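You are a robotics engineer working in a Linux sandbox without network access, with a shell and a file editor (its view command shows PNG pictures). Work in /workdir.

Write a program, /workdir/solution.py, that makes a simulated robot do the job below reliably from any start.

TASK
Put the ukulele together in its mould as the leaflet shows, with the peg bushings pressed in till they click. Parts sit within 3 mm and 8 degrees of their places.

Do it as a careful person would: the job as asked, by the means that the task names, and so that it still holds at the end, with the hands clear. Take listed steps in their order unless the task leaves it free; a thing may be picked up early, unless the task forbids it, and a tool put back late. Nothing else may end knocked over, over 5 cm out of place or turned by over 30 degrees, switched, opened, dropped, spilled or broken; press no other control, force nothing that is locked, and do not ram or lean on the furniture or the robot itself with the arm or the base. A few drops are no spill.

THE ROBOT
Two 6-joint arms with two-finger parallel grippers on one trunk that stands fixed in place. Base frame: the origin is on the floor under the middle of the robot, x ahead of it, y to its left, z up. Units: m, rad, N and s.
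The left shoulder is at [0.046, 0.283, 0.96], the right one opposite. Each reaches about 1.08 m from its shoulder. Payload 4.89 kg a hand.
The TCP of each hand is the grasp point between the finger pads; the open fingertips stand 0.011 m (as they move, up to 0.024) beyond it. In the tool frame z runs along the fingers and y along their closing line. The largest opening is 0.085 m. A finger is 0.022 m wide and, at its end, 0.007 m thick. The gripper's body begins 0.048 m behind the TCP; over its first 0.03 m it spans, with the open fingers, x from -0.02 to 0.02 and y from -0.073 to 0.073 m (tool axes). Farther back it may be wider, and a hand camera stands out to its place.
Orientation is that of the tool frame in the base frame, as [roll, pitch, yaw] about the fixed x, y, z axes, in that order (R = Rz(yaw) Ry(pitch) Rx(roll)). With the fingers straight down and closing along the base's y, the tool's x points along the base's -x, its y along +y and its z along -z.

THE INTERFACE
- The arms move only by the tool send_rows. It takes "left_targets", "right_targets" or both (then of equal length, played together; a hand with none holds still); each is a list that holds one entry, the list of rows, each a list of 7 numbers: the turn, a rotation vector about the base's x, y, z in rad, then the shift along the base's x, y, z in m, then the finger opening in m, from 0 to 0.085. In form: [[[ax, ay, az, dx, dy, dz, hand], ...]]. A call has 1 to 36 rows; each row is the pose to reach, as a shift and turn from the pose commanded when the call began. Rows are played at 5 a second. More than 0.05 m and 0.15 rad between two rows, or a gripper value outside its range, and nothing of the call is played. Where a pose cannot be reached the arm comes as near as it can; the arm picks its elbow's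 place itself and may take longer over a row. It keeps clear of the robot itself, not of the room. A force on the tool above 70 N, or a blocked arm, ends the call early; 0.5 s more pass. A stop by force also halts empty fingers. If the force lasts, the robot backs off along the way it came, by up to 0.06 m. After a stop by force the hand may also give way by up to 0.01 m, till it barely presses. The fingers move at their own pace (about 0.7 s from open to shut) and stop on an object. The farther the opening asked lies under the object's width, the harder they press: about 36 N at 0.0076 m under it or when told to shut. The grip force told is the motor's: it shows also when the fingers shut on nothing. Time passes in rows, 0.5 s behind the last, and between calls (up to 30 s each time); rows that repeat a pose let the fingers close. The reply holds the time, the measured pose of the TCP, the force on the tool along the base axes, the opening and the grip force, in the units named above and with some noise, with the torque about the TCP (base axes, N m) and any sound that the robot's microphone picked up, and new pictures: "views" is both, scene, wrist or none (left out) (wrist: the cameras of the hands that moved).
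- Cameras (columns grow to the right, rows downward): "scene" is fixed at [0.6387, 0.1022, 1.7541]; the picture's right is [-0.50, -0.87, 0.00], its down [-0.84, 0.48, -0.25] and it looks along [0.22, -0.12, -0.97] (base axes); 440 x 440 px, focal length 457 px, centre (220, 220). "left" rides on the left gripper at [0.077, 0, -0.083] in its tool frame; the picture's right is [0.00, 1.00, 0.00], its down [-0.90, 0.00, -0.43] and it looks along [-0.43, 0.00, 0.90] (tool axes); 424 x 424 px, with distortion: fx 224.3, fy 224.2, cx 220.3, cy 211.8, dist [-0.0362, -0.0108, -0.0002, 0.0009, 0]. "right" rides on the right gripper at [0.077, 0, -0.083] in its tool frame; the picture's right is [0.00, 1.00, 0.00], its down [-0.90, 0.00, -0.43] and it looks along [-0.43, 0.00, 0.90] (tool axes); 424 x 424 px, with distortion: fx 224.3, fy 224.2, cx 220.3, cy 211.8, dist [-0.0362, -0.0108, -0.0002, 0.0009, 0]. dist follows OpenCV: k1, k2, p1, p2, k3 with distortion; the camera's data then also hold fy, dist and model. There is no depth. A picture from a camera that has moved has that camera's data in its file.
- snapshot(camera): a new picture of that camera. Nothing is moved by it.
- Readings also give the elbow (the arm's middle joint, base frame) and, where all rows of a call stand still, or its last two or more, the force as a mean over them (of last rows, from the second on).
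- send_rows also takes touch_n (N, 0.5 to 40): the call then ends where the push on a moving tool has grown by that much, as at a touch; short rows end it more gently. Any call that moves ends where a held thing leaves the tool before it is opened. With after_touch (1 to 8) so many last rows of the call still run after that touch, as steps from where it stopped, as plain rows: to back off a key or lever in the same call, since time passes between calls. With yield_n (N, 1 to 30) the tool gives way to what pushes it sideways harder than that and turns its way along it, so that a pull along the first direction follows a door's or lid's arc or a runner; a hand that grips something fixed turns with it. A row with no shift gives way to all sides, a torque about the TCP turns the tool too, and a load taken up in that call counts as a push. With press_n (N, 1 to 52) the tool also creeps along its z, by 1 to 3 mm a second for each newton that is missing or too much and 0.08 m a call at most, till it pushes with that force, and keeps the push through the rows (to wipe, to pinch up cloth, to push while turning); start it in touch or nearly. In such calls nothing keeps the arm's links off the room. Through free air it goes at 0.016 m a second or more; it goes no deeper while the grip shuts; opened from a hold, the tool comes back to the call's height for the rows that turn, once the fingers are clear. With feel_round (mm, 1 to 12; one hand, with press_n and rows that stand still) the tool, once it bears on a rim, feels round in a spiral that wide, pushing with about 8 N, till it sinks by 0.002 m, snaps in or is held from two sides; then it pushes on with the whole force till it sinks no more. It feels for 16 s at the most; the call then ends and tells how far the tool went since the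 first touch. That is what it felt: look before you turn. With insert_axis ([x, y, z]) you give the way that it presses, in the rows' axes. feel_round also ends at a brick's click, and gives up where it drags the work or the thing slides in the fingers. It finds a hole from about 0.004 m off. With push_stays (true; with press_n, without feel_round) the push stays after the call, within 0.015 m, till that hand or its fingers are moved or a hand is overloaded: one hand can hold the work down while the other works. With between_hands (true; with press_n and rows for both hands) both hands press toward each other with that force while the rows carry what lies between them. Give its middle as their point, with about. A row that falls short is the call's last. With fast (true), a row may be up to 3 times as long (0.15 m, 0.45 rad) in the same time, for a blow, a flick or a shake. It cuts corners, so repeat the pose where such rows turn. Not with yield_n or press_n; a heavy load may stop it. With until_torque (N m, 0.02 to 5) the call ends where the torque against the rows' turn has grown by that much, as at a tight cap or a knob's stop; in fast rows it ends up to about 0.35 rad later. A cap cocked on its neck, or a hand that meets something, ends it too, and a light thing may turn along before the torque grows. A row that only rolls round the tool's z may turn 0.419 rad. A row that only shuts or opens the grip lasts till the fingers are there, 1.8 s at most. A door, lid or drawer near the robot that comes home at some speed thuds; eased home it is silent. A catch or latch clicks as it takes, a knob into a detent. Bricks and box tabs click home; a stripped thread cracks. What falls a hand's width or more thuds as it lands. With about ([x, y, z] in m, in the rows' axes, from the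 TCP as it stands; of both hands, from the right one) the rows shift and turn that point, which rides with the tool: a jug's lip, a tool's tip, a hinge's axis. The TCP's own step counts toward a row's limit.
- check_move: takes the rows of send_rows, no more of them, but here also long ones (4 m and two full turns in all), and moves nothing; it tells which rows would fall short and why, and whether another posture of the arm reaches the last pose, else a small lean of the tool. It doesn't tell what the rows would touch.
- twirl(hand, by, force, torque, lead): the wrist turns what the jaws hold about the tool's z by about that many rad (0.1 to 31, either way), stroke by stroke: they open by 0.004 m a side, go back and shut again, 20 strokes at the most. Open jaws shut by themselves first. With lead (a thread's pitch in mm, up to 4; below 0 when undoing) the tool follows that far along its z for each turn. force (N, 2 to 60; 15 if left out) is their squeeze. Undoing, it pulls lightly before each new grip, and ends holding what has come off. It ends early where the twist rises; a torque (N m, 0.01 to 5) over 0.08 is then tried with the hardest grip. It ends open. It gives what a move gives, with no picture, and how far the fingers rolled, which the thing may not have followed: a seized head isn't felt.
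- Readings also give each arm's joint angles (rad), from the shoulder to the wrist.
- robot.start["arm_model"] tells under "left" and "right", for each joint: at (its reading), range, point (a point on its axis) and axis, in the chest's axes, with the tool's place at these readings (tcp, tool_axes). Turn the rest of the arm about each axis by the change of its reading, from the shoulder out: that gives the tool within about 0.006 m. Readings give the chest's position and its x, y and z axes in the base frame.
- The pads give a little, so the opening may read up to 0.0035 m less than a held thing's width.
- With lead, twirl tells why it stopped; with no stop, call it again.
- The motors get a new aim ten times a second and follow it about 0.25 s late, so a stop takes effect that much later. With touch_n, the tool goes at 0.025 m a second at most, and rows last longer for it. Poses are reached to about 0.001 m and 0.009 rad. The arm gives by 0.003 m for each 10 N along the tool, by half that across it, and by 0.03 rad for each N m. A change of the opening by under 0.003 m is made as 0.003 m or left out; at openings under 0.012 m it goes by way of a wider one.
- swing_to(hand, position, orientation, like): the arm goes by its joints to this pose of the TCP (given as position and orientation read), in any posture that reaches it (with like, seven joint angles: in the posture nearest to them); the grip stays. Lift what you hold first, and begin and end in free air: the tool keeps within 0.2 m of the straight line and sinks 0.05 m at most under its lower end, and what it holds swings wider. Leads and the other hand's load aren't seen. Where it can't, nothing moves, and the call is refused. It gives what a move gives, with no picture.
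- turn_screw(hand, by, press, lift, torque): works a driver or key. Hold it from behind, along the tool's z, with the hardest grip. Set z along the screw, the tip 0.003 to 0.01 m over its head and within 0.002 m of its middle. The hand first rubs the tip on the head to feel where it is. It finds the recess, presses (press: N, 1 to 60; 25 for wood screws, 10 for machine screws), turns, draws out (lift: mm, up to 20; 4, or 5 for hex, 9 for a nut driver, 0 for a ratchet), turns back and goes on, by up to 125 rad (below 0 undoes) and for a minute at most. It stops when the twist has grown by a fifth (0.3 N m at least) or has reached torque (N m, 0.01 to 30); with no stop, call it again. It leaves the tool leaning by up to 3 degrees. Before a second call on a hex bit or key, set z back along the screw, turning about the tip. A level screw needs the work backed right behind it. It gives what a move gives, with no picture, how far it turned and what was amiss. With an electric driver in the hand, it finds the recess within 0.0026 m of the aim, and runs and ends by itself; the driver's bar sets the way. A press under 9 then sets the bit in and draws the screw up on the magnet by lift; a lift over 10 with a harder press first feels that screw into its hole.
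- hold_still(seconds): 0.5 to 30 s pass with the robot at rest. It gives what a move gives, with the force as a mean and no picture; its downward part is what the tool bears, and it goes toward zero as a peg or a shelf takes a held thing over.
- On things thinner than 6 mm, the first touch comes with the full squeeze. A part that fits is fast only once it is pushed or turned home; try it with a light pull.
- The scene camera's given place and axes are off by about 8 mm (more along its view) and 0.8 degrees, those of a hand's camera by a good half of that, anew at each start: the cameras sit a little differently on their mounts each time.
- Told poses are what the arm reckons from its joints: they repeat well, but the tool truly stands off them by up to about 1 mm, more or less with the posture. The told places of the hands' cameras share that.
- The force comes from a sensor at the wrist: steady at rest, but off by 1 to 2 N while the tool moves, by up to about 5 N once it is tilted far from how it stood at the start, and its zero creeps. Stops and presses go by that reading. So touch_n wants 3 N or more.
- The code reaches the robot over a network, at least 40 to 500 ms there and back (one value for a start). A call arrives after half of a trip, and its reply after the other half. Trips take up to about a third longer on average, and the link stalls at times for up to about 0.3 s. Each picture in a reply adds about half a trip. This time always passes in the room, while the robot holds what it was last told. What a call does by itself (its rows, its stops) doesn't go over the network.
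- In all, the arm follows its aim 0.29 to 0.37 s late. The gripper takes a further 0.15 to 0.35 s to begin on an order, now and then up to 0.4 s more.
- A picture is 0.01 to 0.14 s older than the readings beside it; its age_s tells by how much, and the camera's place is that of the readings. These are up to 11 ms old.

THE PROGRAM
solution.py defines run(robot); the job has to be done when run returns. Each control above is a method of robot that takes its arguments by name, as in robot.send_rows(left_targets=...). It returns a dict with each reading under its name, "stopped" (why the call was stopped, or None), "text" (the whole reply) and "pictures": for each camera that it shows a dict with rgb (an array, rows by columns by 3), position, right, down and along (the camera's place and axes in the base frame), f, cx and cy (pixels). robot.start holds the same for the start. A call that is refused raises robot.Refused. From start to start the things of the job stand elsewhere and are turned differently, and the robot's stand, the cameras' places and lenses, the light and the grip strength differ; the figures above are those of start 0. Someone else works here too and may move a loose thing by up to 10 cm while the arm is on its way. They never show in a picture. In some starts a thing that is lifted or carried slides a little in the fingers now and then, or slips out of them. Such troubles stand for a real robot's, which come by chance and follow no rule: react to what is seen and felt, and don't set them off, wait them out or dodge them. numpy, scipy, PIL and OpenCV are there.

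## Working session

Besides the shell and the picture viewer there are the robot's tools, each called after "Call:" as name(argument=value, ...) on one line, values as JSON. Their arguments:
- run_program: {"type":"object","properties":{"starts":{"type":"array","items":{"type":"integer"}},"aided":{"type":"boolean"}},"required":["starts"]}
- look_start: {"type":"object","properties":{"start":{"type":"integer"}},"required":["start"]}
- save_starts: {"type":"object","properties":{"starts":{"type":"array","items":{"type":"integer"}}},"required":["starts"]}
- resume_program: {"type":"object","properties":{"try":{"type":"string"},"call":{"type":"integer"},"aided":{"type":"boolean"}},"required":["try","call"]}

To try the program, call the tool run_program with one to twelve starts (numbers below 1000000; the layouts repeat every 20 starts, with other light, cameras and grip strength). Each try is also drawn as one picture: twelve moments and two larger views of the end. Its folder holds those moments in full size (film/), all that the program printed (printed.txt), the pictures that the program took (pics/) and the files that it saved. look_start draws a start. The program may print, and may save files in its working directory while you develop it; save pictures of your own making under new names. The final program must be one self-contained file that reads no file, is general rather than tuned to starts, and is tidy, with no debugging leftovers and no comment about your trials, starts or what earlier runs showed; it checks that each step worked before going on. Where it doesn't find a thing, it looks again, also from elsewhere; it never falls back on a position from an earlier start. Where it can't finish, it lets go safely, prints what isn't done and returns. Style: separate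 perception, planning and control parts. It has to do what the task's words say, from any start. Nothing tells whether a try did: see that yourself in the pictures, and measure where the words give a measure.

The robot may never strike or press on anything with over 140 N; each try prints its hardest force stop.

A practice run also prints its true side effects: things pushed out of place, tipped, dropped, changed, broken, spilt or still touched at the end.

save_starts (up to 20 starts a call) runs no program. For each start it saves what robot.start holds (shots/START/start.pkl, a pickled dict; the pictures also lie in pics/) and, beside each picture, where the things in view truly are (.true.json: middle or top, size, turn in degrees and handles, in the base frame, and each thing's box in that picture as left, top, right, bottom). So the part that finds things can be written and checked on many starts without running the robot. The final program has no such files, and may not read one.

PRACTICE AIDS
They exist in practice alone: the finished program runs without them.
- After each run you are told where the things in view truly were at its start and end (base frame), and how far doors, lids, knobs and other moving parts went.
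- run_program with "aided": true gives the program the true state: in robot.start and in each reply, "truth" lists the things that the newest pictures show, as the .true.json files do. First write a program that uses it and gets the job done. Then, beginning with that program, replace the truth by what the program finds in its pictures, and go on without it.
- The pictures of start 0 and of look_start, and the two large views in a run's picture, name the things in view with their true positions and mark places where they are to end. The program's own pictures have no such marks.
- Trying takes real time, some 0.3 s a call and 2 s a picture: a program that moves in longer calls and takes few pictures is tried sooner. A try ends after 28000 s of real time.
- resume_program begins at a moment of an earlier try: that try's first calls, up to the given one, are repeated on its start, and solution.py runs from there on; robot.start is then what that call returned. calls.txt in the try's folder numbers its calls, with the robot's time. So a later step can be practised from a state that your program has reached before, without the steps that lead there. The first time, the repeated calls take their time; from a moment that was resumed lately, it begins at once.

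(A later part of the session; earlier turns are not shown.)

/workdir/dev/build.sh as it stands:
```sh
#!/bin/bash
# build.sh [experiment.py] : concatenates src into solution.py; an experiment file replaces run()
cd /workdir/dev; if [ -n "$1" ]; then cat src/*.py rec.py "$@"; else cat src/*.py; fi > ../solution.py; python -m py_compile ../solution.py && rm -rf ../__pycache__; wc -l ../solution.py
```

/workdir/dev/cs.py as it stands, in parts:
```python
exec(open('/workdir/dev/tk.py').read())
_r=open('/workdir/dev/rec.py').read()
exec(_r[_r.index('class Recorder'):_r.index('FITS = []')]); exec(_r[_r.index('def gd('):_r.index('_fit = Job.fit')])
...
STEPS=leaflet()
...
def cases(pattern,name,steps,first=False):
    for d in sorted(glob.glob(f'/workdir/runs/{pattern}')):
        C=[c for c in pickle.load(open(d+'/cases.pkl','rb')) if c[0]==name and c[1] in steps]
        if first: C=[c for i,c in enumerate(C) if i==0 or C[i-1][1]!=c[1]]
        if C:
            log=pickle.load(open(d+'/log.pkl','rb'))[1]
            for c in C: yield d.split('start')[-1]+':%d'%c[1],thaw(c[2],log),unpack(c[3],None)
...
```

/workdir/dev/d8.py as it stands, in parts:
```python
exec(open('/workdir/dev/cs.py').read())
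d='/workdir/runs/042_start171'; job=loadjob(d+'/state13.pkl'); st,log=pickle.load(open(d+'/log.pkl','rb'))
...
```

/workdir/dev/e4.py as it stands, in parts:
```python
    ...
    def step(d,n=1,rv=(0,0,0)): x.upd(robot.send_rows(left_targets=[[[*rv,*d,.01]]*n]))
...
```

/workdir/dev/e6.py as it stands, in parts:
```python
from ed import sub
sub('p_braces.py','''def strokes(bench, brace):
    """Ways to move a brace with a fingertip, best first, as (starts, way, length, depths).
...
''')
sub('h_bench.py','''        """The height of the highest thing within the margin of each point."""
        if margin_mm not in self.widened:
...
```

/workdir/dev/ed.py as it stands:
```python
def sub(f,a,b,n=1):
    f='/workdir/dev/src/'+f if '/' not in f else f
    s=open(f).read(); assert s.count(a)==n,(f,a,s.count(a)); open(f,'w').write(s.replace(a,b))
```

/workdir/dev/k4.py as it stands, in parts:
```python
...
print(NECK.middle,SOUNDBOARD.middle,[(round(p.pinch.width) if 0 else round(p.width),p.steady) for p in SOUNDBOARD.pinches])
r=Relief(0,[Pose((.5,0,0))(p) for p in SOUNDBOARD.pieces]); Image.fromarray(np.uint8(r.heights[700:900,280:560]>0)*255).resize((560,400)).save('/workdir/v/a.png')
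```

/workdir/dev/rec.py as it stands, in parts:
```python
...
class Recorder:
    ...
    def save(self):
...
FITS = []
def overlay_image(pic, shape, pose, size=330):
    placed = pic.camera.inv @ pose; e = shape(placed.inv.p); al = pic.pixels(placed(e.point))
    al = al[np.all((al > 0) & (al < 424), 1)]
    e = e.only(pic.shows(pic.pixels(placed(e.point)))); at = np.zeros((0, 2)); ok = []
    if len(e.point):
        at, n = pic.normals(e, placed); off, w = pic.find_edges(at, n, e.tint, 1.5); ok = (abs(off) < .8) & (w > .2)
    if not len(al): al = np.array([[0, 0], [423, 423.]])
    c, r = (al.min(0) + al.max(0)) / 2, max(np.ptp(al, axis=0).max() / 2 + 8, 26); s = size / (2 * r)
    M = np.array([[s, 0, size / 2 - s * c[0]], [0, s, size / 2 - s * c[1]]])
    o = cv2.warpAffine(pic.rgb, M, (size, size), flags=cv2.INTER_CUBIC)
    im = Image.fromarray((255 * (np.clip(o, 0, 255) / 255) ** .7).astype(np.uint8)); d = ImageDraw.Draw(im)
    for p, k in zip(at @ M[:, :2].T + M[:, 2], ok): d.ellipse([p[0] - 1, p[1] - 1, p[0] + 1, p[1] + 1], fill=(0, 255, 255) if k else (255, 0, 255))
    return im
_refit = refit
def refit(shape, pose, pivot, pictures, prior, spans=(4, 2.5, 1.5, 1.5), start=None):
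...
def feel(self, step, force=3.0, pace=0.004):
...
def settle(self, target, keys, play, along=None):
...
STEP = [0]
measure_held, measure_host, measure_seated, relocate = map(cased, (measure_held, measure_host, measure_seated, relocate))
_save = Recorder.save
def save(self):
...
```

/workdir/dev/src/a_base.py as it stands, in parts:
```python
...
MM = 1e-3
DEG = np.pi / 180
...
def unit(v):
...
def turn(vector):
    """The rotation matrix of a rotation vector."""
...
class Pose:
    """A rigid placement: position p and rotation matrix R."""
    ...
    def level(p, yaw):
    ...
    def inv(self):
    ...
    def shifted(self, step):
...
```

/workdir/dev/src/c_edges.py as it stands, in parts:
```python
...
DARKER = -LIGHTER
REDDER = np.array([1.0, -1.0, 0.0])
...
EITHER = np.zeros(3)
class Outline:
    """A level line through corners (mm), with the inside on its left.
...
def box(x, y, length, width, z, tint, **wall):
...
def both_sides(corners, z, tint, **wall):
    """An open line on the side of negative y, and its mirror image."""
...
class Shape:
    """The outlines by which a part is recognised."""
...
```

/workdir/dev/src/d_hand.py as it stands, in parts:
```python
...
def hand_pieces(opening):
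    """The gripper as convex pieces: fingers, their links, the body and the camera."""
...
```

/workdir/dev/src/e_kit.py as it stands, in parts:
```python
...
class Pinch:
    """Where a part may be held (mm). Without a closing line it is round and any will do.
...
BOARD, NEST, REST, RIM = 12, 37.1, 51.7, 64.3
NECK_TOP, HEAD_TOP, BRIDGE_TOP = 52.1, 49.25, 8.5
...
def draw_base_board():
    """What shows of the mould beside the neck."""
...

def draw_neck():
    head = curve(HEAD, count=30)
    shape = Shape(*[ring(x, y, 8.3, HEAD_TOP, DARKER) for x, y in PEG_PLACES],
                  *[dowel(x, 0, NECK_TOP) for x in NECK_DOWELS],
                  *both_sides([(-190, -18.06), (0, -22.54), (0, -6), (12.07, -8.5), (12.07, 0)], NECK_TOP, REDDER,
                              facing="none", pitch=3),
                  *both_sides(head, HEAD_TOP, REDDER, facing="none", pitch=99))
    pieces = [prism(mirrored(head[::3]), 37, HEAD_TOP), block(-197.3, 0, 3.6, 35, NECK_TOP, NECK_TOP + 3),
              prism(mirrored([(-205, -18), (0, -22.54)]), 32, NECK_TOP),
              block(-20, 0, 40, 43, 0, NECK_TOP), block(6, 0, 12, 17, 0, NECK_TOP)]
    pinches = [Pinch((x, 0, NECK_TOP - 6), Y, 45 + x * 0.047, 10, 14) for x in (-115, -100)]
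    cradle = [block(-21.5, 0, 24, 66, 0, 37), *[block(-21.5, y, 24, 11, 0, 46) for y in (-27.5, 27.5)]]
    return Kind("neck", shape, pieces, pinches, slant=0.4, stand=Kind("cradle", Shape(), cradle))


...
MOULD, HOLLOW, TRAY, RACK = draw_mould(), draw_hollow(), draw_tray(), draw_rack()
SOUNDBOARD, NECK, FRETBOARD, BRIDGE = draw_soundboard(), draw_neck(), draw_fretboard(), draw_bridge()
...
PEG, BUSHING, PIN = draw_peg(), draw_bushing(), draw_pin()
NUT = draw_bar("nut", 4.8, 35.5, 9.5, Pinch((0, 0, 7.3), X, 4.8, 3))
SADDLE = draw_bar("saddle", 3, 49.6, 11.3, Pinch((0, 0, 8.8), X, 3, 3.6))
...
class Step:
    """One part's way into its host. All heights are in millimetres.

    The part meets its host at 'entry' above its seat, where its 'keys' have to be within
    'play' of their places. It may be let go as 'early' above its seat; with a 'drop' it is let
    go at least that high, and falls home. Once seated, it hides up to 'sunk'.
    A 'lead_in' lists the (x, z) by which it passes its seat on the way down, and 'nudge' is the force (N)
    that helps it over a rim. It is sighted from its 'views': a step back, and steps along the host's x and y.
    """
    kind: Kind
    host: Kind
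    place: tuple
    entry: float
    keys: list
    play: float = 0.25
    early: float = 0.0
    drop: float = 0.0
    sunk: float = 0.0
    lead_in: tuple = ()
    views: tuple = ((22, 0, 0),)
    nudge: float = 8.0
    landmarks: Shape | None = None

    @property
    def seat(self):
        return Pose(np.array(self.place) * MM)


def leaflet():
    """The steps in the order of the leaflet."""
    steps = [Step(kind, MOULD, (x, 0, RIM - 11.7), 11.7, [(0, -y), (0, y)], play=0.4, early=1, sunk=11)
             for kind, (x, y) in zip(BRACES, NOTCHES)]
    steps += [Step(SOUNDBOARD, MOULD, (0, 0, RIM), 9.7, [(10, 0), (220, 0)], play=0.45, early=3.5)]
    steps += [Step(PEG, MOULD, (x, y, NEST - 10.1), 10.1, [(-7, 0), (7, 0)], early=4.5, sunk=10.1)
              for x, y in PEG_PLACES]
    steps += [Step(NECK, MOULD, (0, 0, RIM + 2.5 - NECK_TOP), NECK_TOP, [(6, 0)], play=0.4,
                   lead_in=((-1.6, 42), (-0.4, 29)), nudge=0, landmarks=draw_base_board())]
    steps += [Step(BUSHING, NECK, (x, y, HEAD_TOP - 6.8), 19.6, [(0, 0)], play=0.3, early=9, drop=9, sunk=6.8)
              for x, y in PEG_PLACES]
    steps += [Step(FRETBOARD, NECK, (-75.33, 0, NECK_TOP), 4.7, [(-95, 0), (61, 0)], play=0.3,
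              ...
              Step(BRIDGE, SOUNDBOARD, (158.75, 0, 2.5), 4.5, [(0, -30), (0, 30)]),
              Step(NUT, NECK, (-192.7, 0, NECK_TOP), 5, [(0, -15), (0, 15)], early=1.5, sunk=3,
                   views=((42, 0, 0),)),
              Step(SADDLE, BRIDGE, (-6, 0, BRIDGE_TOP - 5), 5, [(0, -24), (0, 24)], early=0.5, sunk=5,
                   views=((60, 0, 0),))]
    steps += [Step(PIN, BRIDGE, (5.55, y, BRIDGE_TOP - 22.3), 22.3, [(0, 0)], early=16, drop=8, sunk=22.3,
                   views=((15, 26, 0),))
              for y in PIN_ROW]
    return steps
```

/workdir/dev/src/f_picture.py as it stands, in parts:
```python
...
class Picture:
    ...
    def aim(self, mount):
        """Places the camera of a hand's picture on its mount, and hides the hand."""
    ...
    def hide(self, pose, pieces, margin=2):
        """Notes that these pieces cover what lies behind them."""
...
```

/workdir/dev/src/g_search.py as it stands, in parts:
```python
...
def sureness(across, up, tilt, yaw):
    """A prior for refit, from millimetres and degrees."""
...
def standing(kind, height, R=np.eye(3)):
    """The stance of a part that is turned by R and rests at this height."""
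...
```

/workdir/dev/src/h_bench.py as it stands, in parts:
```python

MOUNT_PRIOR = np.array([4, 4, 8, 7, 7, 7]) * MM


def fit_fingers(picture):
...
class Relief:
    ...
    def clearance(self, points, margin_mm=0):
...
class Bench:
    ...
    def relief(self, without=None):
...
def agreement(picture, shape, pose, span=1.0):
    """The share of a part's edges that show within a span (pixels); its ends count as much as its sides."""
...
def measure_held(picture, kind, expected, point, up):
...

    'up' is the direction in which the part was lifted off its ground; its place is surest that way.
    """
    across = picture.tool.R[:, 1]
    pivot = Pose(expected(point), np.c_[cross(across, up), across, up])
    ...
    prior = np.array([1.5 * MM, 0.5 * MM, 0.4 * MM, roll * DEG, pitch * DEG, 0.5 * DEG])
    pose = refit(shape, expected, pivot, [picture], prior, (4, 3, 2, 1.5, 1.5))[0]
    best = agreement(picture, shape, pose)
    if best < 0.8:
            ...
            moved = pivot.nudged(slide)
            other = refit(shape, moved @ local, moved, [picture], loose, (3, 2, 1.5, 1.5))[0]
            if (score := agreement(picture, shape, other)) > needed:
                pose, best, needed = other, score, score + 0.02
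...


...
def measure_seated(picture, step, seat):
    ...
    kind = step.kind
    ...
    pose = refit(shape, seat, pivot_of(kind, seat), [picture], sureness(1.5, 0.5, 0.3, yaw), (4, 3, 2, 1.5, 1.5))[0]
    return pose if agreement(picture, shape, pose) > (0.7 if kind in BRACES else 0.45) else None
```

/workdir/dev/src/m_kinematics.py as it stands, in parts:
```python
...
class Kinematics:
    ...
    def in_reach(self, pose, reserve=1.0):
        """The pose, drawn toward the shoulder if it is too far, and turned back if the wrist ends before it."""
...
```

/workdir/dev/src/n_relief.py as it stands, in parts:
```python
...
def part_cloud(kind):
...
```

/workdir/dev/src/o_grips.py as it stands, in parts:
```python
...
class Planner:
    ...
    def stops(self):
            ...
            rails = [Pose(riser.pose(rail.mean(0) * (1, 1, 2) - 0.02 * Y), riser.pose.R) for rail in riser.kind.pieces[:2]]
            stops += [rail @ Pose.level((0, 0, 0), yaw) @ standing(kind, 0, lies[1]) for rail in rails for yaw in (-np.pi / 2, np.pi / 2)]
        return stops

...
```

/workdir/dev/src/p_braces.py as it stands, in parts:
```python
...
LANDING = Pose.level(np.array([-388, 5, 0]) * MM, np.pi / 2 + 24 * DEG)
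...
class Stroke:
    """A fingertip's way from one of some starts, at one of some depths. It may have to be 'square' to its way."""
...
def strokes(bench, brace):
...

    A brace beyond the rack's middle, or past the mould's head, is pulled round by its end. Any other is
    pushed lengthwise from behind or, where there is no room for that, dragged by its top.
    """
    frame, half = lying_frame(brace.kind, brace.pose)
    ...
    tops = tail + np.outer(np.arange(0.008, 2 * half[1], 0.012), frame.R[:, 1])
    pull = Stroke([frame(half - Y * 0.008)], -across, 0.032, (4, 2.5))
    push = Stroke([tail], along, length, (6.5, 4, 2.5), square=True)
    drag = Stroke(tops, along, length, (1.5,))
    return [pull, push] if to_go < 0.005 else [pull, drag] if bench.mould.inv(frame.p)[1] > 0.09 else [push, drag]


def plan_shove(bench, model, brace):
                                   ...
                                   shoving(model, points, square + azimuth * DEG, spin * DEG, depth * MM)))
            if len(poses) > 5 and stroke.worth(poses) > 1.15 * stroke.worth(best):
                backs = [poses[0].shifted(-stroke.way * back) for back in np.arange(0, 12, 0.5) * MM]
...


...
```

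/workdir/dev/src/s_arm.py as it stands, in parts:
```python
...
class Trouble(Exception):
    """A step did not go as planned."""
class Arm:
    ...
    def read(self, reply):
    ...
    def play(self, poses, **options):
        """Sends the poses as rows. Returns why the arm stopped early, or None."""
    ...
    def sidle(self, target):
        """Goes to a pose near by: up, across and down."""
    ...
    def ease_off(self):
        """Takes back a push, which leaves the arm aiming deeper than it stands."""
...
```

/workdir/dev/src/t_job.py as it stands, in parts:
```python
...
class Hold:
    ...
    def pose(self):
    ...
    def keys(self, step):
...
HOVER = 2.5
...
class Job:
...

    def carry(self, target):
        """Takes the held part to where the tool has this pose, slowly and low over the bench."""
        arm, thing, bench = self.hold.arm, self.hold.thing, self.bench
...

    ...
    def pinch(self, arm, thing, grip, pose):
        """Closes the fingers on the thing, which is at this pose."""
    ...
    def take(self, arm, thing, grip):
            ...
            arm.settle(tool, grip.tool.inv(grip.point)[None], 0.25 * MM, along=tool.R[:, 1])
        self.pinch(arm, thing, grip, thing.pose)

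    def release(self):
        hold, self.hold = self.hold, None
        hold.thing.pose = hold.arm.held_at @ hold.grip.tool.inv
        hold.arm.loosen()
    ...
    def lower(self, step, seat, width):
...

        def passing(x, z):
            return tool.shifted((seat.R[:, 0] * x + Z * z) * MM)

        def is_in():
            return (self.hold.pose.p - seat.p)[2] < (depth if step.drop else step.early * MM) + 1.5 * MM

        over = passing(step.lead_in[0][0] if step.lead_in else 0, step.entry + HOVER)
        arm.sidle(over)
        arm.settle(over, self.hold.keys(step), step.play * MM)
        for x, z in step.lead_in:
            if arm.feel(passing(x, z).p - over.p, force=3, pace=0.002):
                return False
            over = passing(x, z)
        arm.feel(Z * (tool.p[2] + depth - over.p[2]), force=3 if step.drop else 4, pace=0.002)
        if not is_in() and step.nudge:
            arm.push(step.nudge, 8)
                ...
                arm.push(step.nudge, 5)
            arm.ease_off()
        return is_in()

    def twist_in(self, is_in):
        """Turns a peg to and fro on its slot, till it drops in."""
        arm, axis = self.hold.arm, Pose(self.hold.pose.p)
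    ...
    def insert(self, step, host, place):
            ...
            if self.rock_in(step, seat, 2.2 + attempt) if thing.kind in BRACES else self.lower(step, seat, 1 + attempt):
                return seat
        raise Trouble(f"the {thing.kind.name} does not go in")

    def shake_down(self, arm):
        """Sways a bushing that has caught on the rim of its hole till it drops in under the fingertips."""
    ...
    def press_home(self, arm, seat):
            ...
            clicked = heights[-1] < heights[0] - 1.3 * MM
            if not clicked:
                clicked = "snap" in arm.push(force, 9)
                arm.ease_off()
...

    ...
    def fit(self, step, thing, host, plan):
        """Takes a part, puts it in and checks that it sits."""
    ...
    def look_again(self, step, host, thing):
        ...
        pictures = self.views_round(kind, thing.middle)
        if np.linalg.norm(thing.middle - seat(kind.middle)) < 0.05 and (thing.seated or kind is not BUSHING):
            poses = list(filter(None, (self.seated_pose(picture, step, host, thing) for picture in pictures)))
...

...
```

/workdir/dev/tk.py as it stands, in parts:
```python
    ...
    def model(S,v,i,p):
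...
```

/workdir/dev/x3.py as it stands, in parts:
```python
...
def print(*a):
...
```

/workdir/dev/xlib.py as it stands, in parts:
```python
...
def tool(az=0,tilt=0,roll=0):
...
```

```bash
cd /workdir/dev; cp -r src old/src_042; python - <<'E'
from ed import sub
# --- kit
sub('e_kit.py','''    A 'lead_in' lists the (x, z) by which it passes its seat on the way down, and 'nudge' is the force (N)
    that helps it over a rim. It is sighted from its 'views': a step back, and steps along the host's x and y.
''','''    With a 'lead', it goes down in that pose beside its seat's, and 'nudge' is the force (N) that helps it
    over a rim. It is sighted from its 'views': a step back, and steps along the host's x and y.
    As 'proof' that it sits, this share of its edges has to show there.
''')
sub('e_kit.py','''    lead_in: tuple = ()
''','''    lead: Pose | None = None
''')
sub('e_kit.py','''    landmarks: Shape | None = None
''','''    landmarks: Shape | None = None
    proof: float = 0.68
''')
sub('e_kit.py','''    steps += [Step(NECK, MOULD, (0, 0, RIM + 2.5 - NECK_TOP), NECK_TOP, [(6, 0)], play=0.4,
                   lead_in=((-1.6, 42), (-0.4, 29)), nudge=0, landmarks=draw_base_board())]
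''','''    heel_clear = Pose(np.array([-0.5, 0, NECK_TOP]) * MM, turn(Y * DEG)) @ Pose(-Z * NECK_TOP * MM)
    steps += [Step(NECK, MOULD, (-0.3, 0, RIM + 2.5 - NECK_TOP), NECK_TOP, [(6, 0), (-240, 0)], play=0.4, early=1,
                   lead=heel_clear, nudge=0, landmarks=draw_base_board())]
''')
sub('e_kit.py','''                   views=((42, 0, 0),)),''','''                   views=((42, 0, 0),), landmarks=draw_nut_slot()),''')
sub('e_kit.py','''views=((60, 0, 0),))]''','''views=((30, 0, 0),))]''')
sub('e_kit.py','''views=((15, 26, 0),))''','''views=((15, 26, 0),), proof=0.45)''')
sub('e_kit.py','''def draw_neck():
''','''def draw_nut_slot():
    """What the nut is lined up with: the fretboard's end, and the ridge on the neck that faces it."""
    top = NECK_TOP + 4.7
    return Shape(Outline([(-189.83, 17), (-189.83, -17)], top, DARKER - REDDER, closed=False, facing="none", pitch=1.5),
                 *both_sides([(-188, -18), (-120, -19.65)], top, REDDER, facing="none", pitch=4),
                 box(-197.3, 0, 3.6, 35, NECK_TOP + 3, DARKER, facing="none", pitch=2.5))


def draw_neck():
''')
sub('e_kit.py','''Pinch((0, 0, 7.3), X, 4.8, 3))''','''Pinch((0, 0, 7.3), X, 4.8, 3, sight=50))''')
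# --- perception
sub('h_bench.py','''(0.7 if kind in BRACES else 0.45) else None''','''step.proof else None''')
sub('h_bench.py','''    pose = refit(shape, expected, pivot, [picture], prior, (4, 3, 2, 1.5, 1.5))[0]
    best =''','''    pose, fit = refit(shape, expected, pivot, [picture], prior, (4, 3, 2, 1.5, 1.5))
    if fit.seen < FEW_EDGES:
        return expected
    best =''')
sub('h_bench.py','''            other = refit(shape, moved @ local, moved, [picture], loose, (3, 2, 1.5, 1.5))[0]
            if (score := agreement(picture, shape, other)) > needed:''','''            other, fit = refit(shape, moved @ local, moved, [picture], loose, (3, 2, 1.5, 1.5))
            if fit.seen >= FEW_EDGES and (score := agreement(picture, shape, other)) > needed:''')
sub('h_bench.py','''    'up' is the direction in which the part was lifted off its ground; its place is surest that way.
''','''    'up' is the direction in which the part was lifted off its ground; its place is surest that way.
    If the fingers hide it, it is taken to be where they pinched it.
''')
sub('h_bench.py','''MOUNT_PRIOR = np.array([4, 4, 8, 7, 7, 7]) * MM
''','''MOUNT_PRIOR = np.array([4, 4, 8, 7, 7, 7]) * MM
FEW_EDGES = 12
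''')
# --- stops
sub('o_grips.py','''            stops += [rail @ Pose.level((0, 0, 0), yaw) @ standing(kind, 0, lies[1]) for rail in rails for yaw in (-np.pi / 2, np.pi / 2)]
''','''            stops += [rail @ Pose(R=turn(Z * yaw * DEG)) @ standing(kind, 0, R) for R, rail, yaw in product(lies, rails, (-90, 90))]
''')
# --- braces
sub('p_braces.py','''    pushed lengthwise from behind or, where there is no room for that, dragged by its top.
    """''','''    pushed lengthwise from behind or, where there is no room for that, dragged by its top. One that points
    toward the robot is swung round by its near end. On the bare bench a rail may lever it, so pulls are short there.
    """''')
sub('p_braces.py','''    pull = Stroke([frame(half - Y * 0.008)], -across, 0.032, (4, 2.5))
''','''    head = frame(half - Y * 0.008)
    pull = Stroke([head], -across, 0.032 if head[2] > bench.floor + 2 * half[2] + 4 * MM else 0.018, (4, 2.5))
''')
sub('p_braces.py','''    return [pull, push] if to_go < 0.005 else [pull, drag] if bench.mould.inv(frame.p)[1] > 0.09 else [push, drag]
''','''    near = tops if along[0] > 0 else tops[::-1]
    swing = Stroke(near[:4], unit(((bench.mould @ LANDING).p - near[0]) * (1, 1, 0)), 0.03, (1.5,))
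    if abs(along[0]) > 0.8:
        return [swing, drag]
    return ([pull, push] if to_go < 0.005 else [pull, drag] if bench.mould.inv(frame.p)[1] > 0.09 else [push, drag]) + [swing]
''')
sub('p_braces.py','''if len(poses) > 5 and''','''if len(poses) > 4 and''')
# --- control
sub('t_job.py','''        def passing(x, z):
            return tool.shifted((seat.R[:, 0] * x + Z * z) * MM)

        def is_in():
            return (self.hold.pose.p - seat.p)[2] < (depth if step.drop else step.early * MM) + 1.5 * MM

        over = passing(step.lead_in[0][0] if step.lead_in else 0, step.entry + HOVER)
        arm.sidle(over)
        arm.settle(over, self.hold.keys(step), step.play * MM)
        for x, z in step.lead_in:
            if arm.feel(passing(x, z).p - over.p, force=3, pace=0.002):
                return False
            over = passing(x, z)
        arm.feel(Z * (tool.p[2] + depth - over.p[2]), force=3 if step.drop else 4, pace=0.002)
''','''        def is_in():
            x, y, z = self.hold.pose.p - seat.p
            return z + max(0.0, np.hypot(x, y) - MM) < (depth if step.drop else step.early * MM) + 1.5 * MM

        over = (seat @ (step.lead or Pose()) @ grip.tool).shifted(Z * (step.entry + HOVER) * MM)
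        arm.sidle(over)
        arm.settle(over, self.hold.keys(step), step.play * MM)
        if step.lead and (arm.feel(-Z * step.entry * MM, pace=0.002) or arm.play([tool.shifted(Z * HOVER * MM)], touch_n=6)):
            return False
        arm.feel(Z * (tool.p[2] + depth - arm.aim.p[2]), force=3 if step.drop else 4, pace=0.002)
''')
sub('t_job.py','''            arm.ease_off()
        return is_in()
''','''            arm.ease_off()
        if step.kind is NUT and abs(drift := seat.inv(self.hold.pose.p)[1]) > MM:
            arm.feel(-seat.R[:, 1] * drift, force=8)
        return is_in()
''')
sub('t_job.py','''                return seat
        raise Trouble(f"the {thing.kind.name} does not go in")
''','''                return seat
            self.draw_out()
        raise Trouble(f"the {thing.kind.name} does not go in")
''')
sub('t_job.py','''    def carry(self, target):
''','''    def draw_out(self):
        """Lifts the held part out of whatever it sticks in. If it has jammed there, the hand lets go of it."""
        arm, kind = self.hold.arm, self.hold.thing.kind
        sunk = -self.relief().clearance(self.hold.pose(part_cloud(kind)))
        if sunk > 2 * MM and arm.feel(arm.model.in_reach(arm.aim.shifted(Z * sunk), 0.3).p - arm.aim.p, force=15):
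            self.release()
            raise Trouble(f"the {kind.name} has jammed")

    def carry(self, target):
''')
sub('t_job.py','''        self.pinch(arm, thing, grip, thing.pose)

    def release''','''        self.pinch(arm, thing, grip, thing.pose)
        if thing.astray:
            self.draw_out()

    def release''')
sub('t_job.py','''        if np.linalg.norm(thing.middle - seat(kind.middle)) < 0.05 and''','''        if np.hypot(*(thing.middle - seat(kind.middle))[:2]) < 0.05 and''')
sub('t_job.py','''            if not clicked:
                clicked =''','''            if not clicked and heights[-1] < 4.5 * MM:
                clicked =''')
E
cat src/c_edges.py | sed -n 1,178p
```

```text
# ======================================================================================
# Drawings of the gripper and the kit
# ======================================================================================

@dataclass
class Edges:
    """Sample points on the outlines that a part shows, in the part's own frame."""
    point: np.ndarray
    tangent: np.ndarray
    outward: np.ndarray
    tint: np.ndarray

    @staticmethod
    def join(parts):
        return Edges(*(np.concatenate([getattr(e, name) for e in parts])
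                       for name in ("point", "tangent", "outward", "tint")))

    def only(self, chosen):
        return Edges(self.point[chosen], self.tangent[chosen], self.outward[chosen],
                     self.tint[chosen])


# How the inside of an outline differs from its outside, as weights on log red, green, blue.
LIGHTER = np.array([0.35, 0.45, 0.2])
DARKER = -LIGHTER
REDDER = np.array([1.0, -1.0, 0.0])
WARMER = np.array([0.7, 0.0, -0.7])
PALER = 0.6 * (LIGHTER + WARMER)
EITHER = np.zeros(3)


class Outline:
    """A level line through corners (mm), with the inside on its left.

    With a depth it is the top of a wall. Where that wall faces the camera, 'facing' says
    whether its "top" edge, its "foot" or "none" of them is to be matched.
    """

    def __init__(self, corners, z, tint, closed=True, depth=0.0, facing="top", pitch=2.0,
                 margin=0.8):
        corners = np.asarray(corners, float)
        ends = np.roll(corners, -1, 0)
        points, tangents = [], []
        for a, b in list(zip(corners, ends))[:None if closed else -1]:
            length = np.linalg.norm(b - a)
            count = max(1, round((length - 2 * margin) / pitch))
            at = margin + (np.arange(count) + 0.5) / count * (length - 2 * margin)
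            points.append(a + np.outer(at / length, b - a))
            tangents.append(np.tile(unit(b - a), (count, 1)))
        points, tangents = np.concatenate(points), np.concatenate(tangents)
        tangents = np.c_[tangents, np.zeros(len(points))]
        self.edges = Edges(np.c_[points, np.full(len(points), z)] * MM, tangents,
                           np.cross(tangents, Z), np.tile(tint, (len(points), 1)))
        self.depth, self.facing = depth * MM, facing

    def __call__(self, eye):
        e = self.edges
        if self.facing == "top":
            return e
        faces = np.sum((eye - e.point) * e.outward, 1) > 0
        if self.facing == "none":
            return e.only(~faces)
        return Edges(e.point - np.outer(faces, Z * self.depth), e.tangent, e.outward, e.tint)


def ring(x, y, diameter, z, tint, count=14, **wall):
    angles = np.arange(count) * 2 * np.pi / count
    radius = diameter / 2 / np.cos(np.pi / count)
    corners = np.c_[x + radius * np.cos(angles), y + radius * np.sin(angles)]
    return Outline(corners, z, tint, pitch=99, margin=0, **wall)


def arc_toward_eye(outline, least):
    """The part of a ring whose normals make at least this cosine with the way to the eye."""
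    def arc(eye):
        edges = outline(eye)
        return edges.only(edges.outward @ unit(eye * (1, 1, 0)) > least)
    return arc


def box(x, y, length, width, z, tint, **wall):
    corners = np.array([(-1, -1), (1, -1), (1, 1), (-1, 1)]) * (length / 2, width / 2) + (x, y)
    return Outline(corners, z, tint, **wall)


def both_sides(corners, z, tint, **wall):
    """An open line on the side of negative y, and its mirror image."""
    corners = np.asarray(corners, float)
    return [Outline(c, z, tint, closed=False, **wall) for c in (corners, corners[::-1] * (1, -1))]


def curve(knots, inset=0.0, count=90):
    """A smooth line through the knots, moved to its left by inset."""
    knots = np.asarray(knots, float)
    marks = np.r_[0, np.cumsum(np.linalg.norm(np.diff(knots, axis=0), axis=1))]
    spline, at = CubicSpline(marks, knots), np.linspace(0, marks[-1], count)
    return spline(at) + inset * unit(spline(at, 1))[:, ::-1] * (-1, 1)


class Shape:
    """The outlines by which a part is recognised."""

    def __init__(self, *outlines):
        self.outlines = outlines

    def __call__(self, eye):
        return Edges.join([outline(eye) for outline in self.outlines])

    def above(self, level):
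        """What shows of a part that is sunk in up to this level (mm)."""
        return Shape(*[outline.above(level * MM) if isinstance(outline, Silhouette) else outline
                       for outline in self.outlines])

    def on_any_ground(self, eye):
        """The same edges, whichever side of them is the lighter."""
        edges = self(eye)
        return Edges(edges.point, edges.tangent, edges.outward, 0 * edges.tint)


def line(a, b, outward, tint, count=8):
    """A straight edge from a to b (mm) that is always in view."""
    points = np.linspace(a, b, count) * MM
    edges = Edges(points, *(np.tile(v, (count, 1)) for v in (unit(np.subtract(b, a)), outward, tint)))
    return lambda eye: edges


def prism(corners, low, high):
    """The corner points of an upright convex piece."""
    return np.array([(x, y, z) for z in (low, high) for x, y in corners]) * MM


def block(x, y, length, width, low, high):
    return prism(np.array([(-1, -1), (1, -1), (1, 1), (-1, 1)]) * (length / 2, width / 2) + (x, y), low, high)


def turned(*profile, x=0.0, y=0.0):
    """The points of a convex piece with round sections, each given as (diameter, z)."""
    angles = np.arange(24) * np.pi / 12
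    return np.array([(x + d / 2 * np.cos(a), y + d / 2 * np.sin(a), z) for d, z in profile for a in angles]) * MM


class Silhouette:
    """The outer outline of convex pieces, as seen from any side."""

    def __init__(self, pieces, tint, pitch=1.2):
        self.pieces, self.tint, self.pitch = pieces, tint, pitch * MM

    def above(self, level):
        pieces = [np.maximum(piece, (-1, -1, level)) for piece in self.pieces if piece[:, 2].max() > level]
        return Silhouette(pieces, self.tint, self.pitch / MM)

    def __call__(self, eye):
        sight = np.concatenate(self.pieces).mean(0) - eye
        ahead = unit(sight)
        across = np.linalg.svd(ahead[None])[2][1:]
        across[1] = np.cross(ahead, across[0])

        def flat(points):
            return np.float32((sight @ ahead) / MM * (points - eye) @ across.T / ((points - eye) @ ahead)[:, None])

        rims = [piece[cv2.convexHull(flat(piece), returnPoints=False)[:, 0]] for piece in self.pieces]
        found = []
        for rim in rims:
            steps = np.roll(rim, -1, 0) - rim
            seen = np.linalg.norm(np.cross(steps, ahead), axis=1) + 1e-9
            marks = np.r_[0, np.cumsum(seen)]
            at = np.arange(self.pitch / 2, marks[-1], self.pitch)
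            side = np.searchsorted(marks, at) - 1
            points = rim[side] + steps[side] * ((at - marks[side]) / seen[side])[:, None]
            edges = Edges(points, unit(steps[side]), unit(np.cross(steps[side], points - eye)),
                          np.tile(self.tint, (len(at), 1)))
            others = [flat(other) for other in rims if other is not rim]
            found.append(edges.only(np.array([
                all(cv2.pointPolygonTest(other, tuple(map(float, p)), True) < -0.45 for other in others)
                for p in flat(points)], bool)))
        return Edges.join(found)
```

```bash
cd /workdir/dev; python - <<'E'
from ed import sub
sub('e_kit.py','[(6, 0), (-240, 0)], play=0.4','[(6, 0)], play=0.4')
E
./build.sh; cat tk.py | head -40; cat > e1.py <<'E'
exec(open('/workdir/dev/cs.py').read())
_r=open('/workdir/dev/rec.py').read(); exec(_r[_r.index('def overlay_image'):_r.index('_refit = refit')])
ims=[]; S=STEPS[14]
import shutil
good=[d.split('/')[-1] for d in sorted(glob.glob('/workdir/runs/042*')) if os.path.exists(d+'/cases.pkl')]
for g in good:
  for name,a,old in cases(g,'measure_host',[14]):
    pics,_,pose,point=a
    new,fit=refit(S.landmarks,pose,Pose(point,pose.R),pics,sureness(1.2,.6,.15,.3),(4,3,2,1.5,1.5))
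    o,n=old(S.seat.p),new(S.seat.p)
    print(name,'new-old',(pose.R.T@(n-o)*1e3).round(2),'yaw %.1f'%((new.yaw-old.yaw)*1e3),'m%.2f n%d'%(fit.match,fit.seen),fit.values*1e3)
    if len(ims)<8 and name[:3] not in [i[0] for i in ims]: ims.append((name[:3],overlay_image(pics[0],S.landmarks,new)))
M=Image.new('RGB',(1320,660))
for j,(n,c) in enumerate(ims): M.paste(c,(330*(j%4),330*(j//4)))
M.save('/workdir/v/a.png')
E
python e1.py
```

```text
2778 ../solution.py
# dev toolkit
import sys,os,pickle,glob
for f in sorted(glob.glob('/workdir/dev/src/*.py')): exec(compile(open(f).read(),f,'exec'))
from PIL import Image,ImageDraw
np.set_printoptions(suppress=True,linewidth=200,precision=2)
def told(pic):
    u,_,v=np.linalg.svd(np.array([pic['right'],pic['down'],pic['along']]).T); return Pose(pic['position'],u@v)
def overlay(pic,items,scale=4,pad=15,size=None,gamma=.8):
    """items: (shape, placed in camera frame)"""
    A=[]
    for shape,placed in items:
        e=shape(placed.inv.p); e=e.only(pic.shows(pic.pixels(placed(e.point))))
        if len(e.point)==0: continue
        at,n=pic.normals(e,placed); off,w=pic.find_edges(at,n,e.tint,1.5); A.append((at,(abs(off)<.8)&(w>.2)))
    at=np.concatenate([a for a,_ in A]) if A else np.array([[0,0],[423,423.]]); ok=np.concatenate([a for _,a in A]) if A else np.zeros(2,bool)
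    lo=np.maximum(at.min(0)-pad,0).astype(int); hi=np.minimum(at.max(0)+pad,pic.rgb.shape[0]).astype(int)
    if size: scale=size/(hi-lo).max()
    im=Image.fromarray((255*(pic.rgb/255)**gamma).astype(np.uint8)).crop((*lo,*hi)); im=im.resize((int(im.width*scale),int(im.height*scale)),Image.BICUBIC); d=ImageDraw.Draw(im)
    for p,o in zip((at-lo+.5)*scale,ok): d.ellipse([p[0]-1,p[1]-1,p[0]+1,p[1]+1],fill=(0,255,255) if o else (255,0,255))
    return im
def tile(ims,out,W=1320,names=None):
    x=y=h=0; pos=[]
    for i in ims:
        if x+i.width>W and x>0: x=0;y+=h;h=0
        pos.append((x,y)); x+=i.width; h=max(h,i.height)
    M=Image.new('RGB',(W,y+h))
    for k,(i,p) in enumerate(zip(ims,pos)):
        M.paste(i,p)
        if names: ImageDraw.Draw(M).text((p[0]+2,p[1]+2),str(names[k]),fill=(255,255,0))
    M.save(f'/workdir/v/{out}.png')
def survey():
    G=pickle.load(open('/workdir/dev/g2.pkl','rb')); P={}
    for s,fn in {'0':'004_start0','21':'010_start21','0b':'005_start0'}.items():
        for e in pickle.load(open(f'/workdir/runs/{fn}/log.pkl','rb')):
            m=CAMERA_MOUNT.nudged(G['mounts'][s.rstrip('b'),e['hand']]); t=told(e['pic'])@CAMERA_MOUNT.inv; n=(s,e['name'])
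            if n in G['cams']: t=Pose(*G['cams'][n])@m.inv
            P[s+e['name']]=Picture(e['pic'],t@m,t,e['w'])
    return P,{k:Pose(*v) for k,v in G['poses'].items()}
def zoom(p,point,mm=30,size=330,gamma=.7,marks=()):
    c=p.project(np.array(point,float)); r=mm*MM*p.focal[0]/p.camera.inv(np.array(point,float))[2]; s=size/(2*r)
161:14 new-old [-1.53  0.04 -1.68] yaw -4.1 m0.59 n71 [-0.93  0.72 -0.03 -0.02 -0.14  2.04]
161:14 new-old [-1.25  0.1  -1.64] yaw -4.1 m0.46 n71 [-0.6   0.39  0.01 -0.01 -0.06  2.69]
161:14 new-old [-0.14 -3.15 -0.19] yaw -4.4 m0.44 n32 [-0.22 -2.54  0.14  0.01 -0.09 -1.51]
164:14 new-old [-0.16 -0.68  0.18] yaw 2.7 m0.67 n15 [0.33 0.33 0.01 0.   0.01 0.41]
164:14 new-old [-0.22 -1.1  -0.33] yaw 1.3 m0.86 n7 [ 0.27  0.   -0.    0.    0.    0.3 ]
166:14 new-old [-0.28  1.78 -0.02] yaw -0.7 m0.86 n14 [ 0.39  0.01 -0.    0.02  0.01  2.17]
166:14 new-old [0.08 1.8  0.18] yaw -2.3 m0.92 n13 [ 0.81 -0.   -0.01 -0.    0.01 -0.12]
168:14 new-old [-1.25  0.76 -1.06] yaw 1.0 m0.93 n15 [-0.39  0.34 -0.   -0.01 -0.01 -0.49]
168:14 new-old [-0.14 -0.45 -0.03] yaw -0.1 m0.89 n9 [-0.28  0.    0.   -0.   -0.   -0.22]
172:14 new-old [-0.58  0.76 -0.42] yaw 1.0 m0.60 n15 [ 0.52  0.08 -0.01 -0.01  0.01 -0.49]
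172:14 new-old [-4.43 -0.73 -1.15] yaw 0.2 m0.90 n10 [-2.03 -0.    0.04  0.   -0.02  0.21]
173:14 new-old [-1.08 -0.13 -0.77] yaw 2.8 m0.67 n15 [-0.15  0.27 -0.02 -0.01 -0.   -0.42]
173:14 new-old [-1.21  0.05 -1.04] yaw 1.5 m0.60 n15 [ 0.12  0.09 -0.   -0.    0.   -0.03]
173:14 new-old [-0.49 -0.55 -0.18] yaw 0.5 m0.91 n11 [-0.82  0.26  0.01 -0.   -0.01  0.17]
178:14 new-old [-0.82 -0.25 -0.99] yaw 2.6 m0.47 n15 [ 0.51  0.31  0.01 -0.    0.01 -0.3 ]
178:14 new-old [ 0.12 -1.12 -0.16] yaw 2.2 m1.00 n7 [ 0.77 -0.   -0.01 -0.    0.01 -0.15]
179:14 new-old [ 1.68 -0.01 -0.36] yaw 1.5 m0.93 n15 [ 2.2  -0.37 -0.07 -0.01  0.02 -0.4 ]
179:14 new-old [-0.18 -0.07 -0.06] yaw -0.8 m1.00 n8 [ 0.19 -0.   -0.   -0.    0.   -0.23]
```

View /workdir/v/a.png

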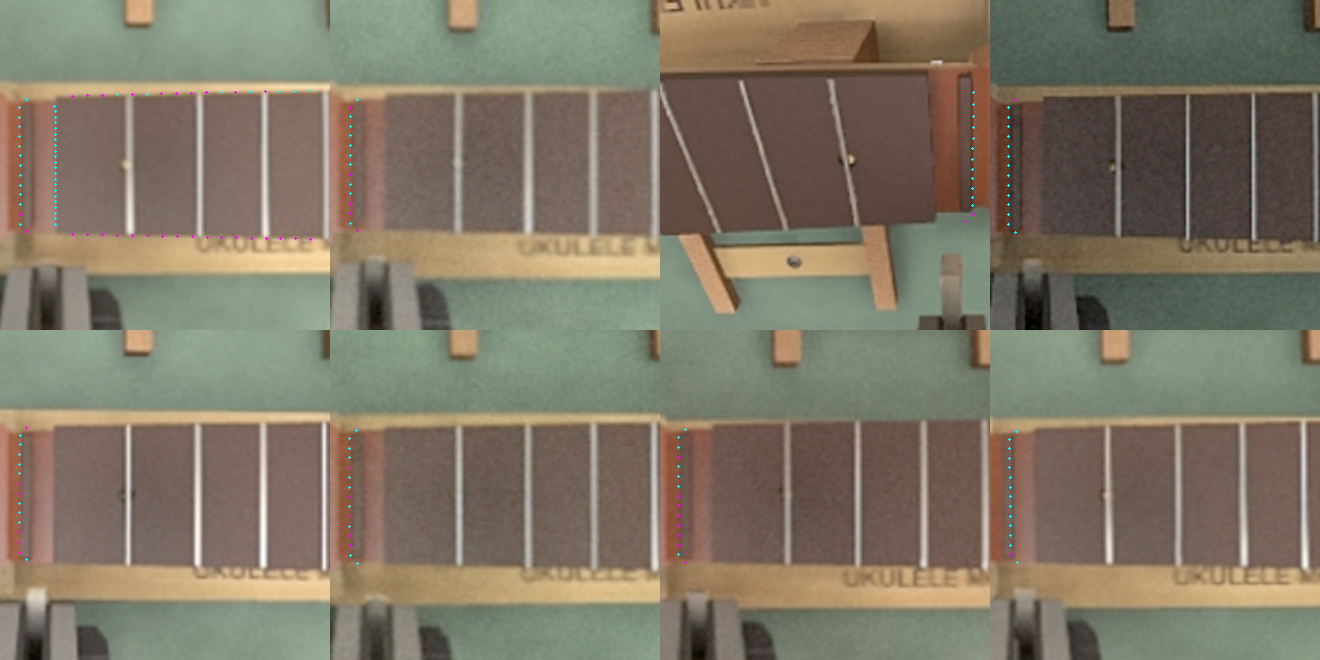

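```bash
cd /workdir/dev; python - <<'E'
from ed import sub
sub('e_kit.py','''    """What the nut is lined up with: the fretboard's end, and the ridge on the neck that faces it."""
    top = NECK_TOP + 4.7
    return Shape(Outline([(-189.83, 17), (-189.83, -17)], top, DARKER - REDDER, closed=False, facing="none", pitch=1.5),
                 *both_sides([(-188, -18), (-120, -19.65)], top, REDDER, facing="none", pitch=4),
                 box(-197.3, 0, 3.6, 35, NECK_TOP + 3, DARKER, facing="none", pitch=2.5))
''','''    """What the nut is lined up with: the fretboard's end, and the ridge on the neck that faces it."""
    return Shape(Outline([(-114.5, 17), (-114.5, -17)], 4.7, DARKER - REDDER, closed=False, pitch=1.5),
                 *both_sides([(-113, -18), (-45, -19.65)], 4.7, EITHER, facing="none", pitch=3),
                 Outline([(-123.8, 16), (-123.8, -16)], 3, -REDDER, closed=False, pitch=3))
''')
sub('e_kit.py','Step(NUT, NECK, (-192.7, 0, NECK_TOP), 5,','Step(NUT, FRETBOARD, (-117.35, 0, 0), 5,')
E
cat > e1.py <<'E'
exec(open('/workdir/dev/cs.py').read())
_r=open('/workdir/dev/rec.py').read(); exec(_r[_r.index('def overlay_image'):_r.index('_refit = refit')])
ims=[]; S=STEPS[14]
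good=[d.split('/')[-1] for d in sorted(glob.glob('/workdir/runs/042*')) if os.path.exists(d+'/cases.pkl')]
for g in good:
  for name,a,old in cases(g,'measure_host',[14]):
    pics,_,pose,point=a; pose=pose@STEPS[12].seat; old=old@STEPS[12].seat
    for p in pics: p.clear[:]=1; p.hide(p.tool,hand_pieces(p.opening))
    new,fit=refit(S.landmarks,pose,Pose(point,pose.R),pics,sureness(1.2,.6,.15,.3),(4,3,2,1.5,1.5))
    o,n=old(S.seat.p),new(S.seat.p)
    print(name,'new-old',(pose.R.T@(n-o)*1e3).round(2),'yaw %.1f'%((new.yaw-old.yaw)*1e3),'m%.2f n%d'%(fit.match,fit.seen),fit.values*1e3)
    if len(ims)<8 and name[:3] not in [i[0] for i in ims]: ims.append((name[:3],overlay_image(pics[0],S.landmarks,new)))
M=Image.new('RGB',(1320,660))
for j,(n,c) in enumerate(ims): M.paste(c,(330*(j%4),330*(j//4)))
M.save('/workdir/v/a.png')
E
python e1.py
```

```text
161:14 new-old [-1.53  0.21 -1.84] yaw -4.5 m0.99 n76 [-0.93  0.9  -0.19 -0.05  0.14  1.64]
161:14 new-old [-1.26  0.19 -1.83] yaw -3.4 m0.96 n76 [-0.6   0.48 -0.18 -0.04  0.23  3.43]
161:14 new-old [ 0.2   0.09 -0.36] yaw -2.0 m1.00 n64 [ 0.12  0.71 -0.04  0.02  0.1   0.84]
164:14 new-old [-0.3   0.07 -0.53] yaw 0.3 m0.92 n76 [ 0.19  1.08 -0.71 -0.22  0.52 -2.02]
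164:14 new-old [-0.4  -0.14 -0.63] yaw -0.5 m0.95 n64 [ 0.09  0.96 -0.3   0.01  0.31 -1.47]
166:14 new-old [-0.67  0.68 -0.22] yaw -0.1 m0.85 n54 [-0.   -1.1  -0.2  -0.03 -0.55  2.72]
166:14 new-old [-0.24  0.71 -0.08] yaw 4.0 m0.91 n54 [ 0.49 -1.09 -0.27 -0.07 -0.53  6.15]
168:14 new-old [-1.84  0.74 -1.15] yaw -2.2 m0.84 n76 [-0.98  0.32 -0.1  -0.02  0.12 -3.61]
168:14 new-old [-0.62 -0.07 -0.12] yaw -1.5 m0.97 n65 [-0.76  0.38 -0.09 -0.01 -0.03 -1.65]
172:14 new-old [-1.17  0.57 -0.6 ] yaw 0.9 m0.87 n76 [-0.07 -0.11 -0.19 -0.03  0.17 -0.53]
172:14 new-old [-2.27 -0.37 -1.37] yaw 0.1 m0.91 n67 [ 0.12  0.36 -0.18  0.03  0.28  0.15]
173:14 new-old [-1.61  0.05 -1.18] yaw -0.5 m0.91 n76 [-0.68  0.45 -0.44 -0.1   0.32 -3.69]
173:14 new-old [-1.82  0.3  -1.62] yaw 2.0 m0.83 n76 [-0.49  0.33 -0.58 -0.13  0.37  0.45]
173:14 new-old [-1.39  0.07 -0.59] yaw 1.9 m0.88 n64 [-1.72  0.87 -0.4   0.07  0.33  1.57]
178:14 new-old [-1.58  0.24 -1.44] yaw 2.2 m0.82 n76 [-0.26  0.8  -0.45 -0.16  0.42 -0.63]
178:14 new-old [ 0.3  -0.25 -0.01] yaw -0.2 m0.92 n64 [ 0.95  0.87  0.15  0.    0.12 -2.53]
179:14 new-old [-1.29  0.24 -0.81] yaw 0.2 m0.82 n76 [-0.76 -0.12 -0.52 -0.16  0.43 -1.66]
179:14 new-old [-0.15  0.21 -0.27] yaw -1.1 m0.97 n66 [ 0.22  0.28 -0.22  0.02  0.3  -0.55]
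```

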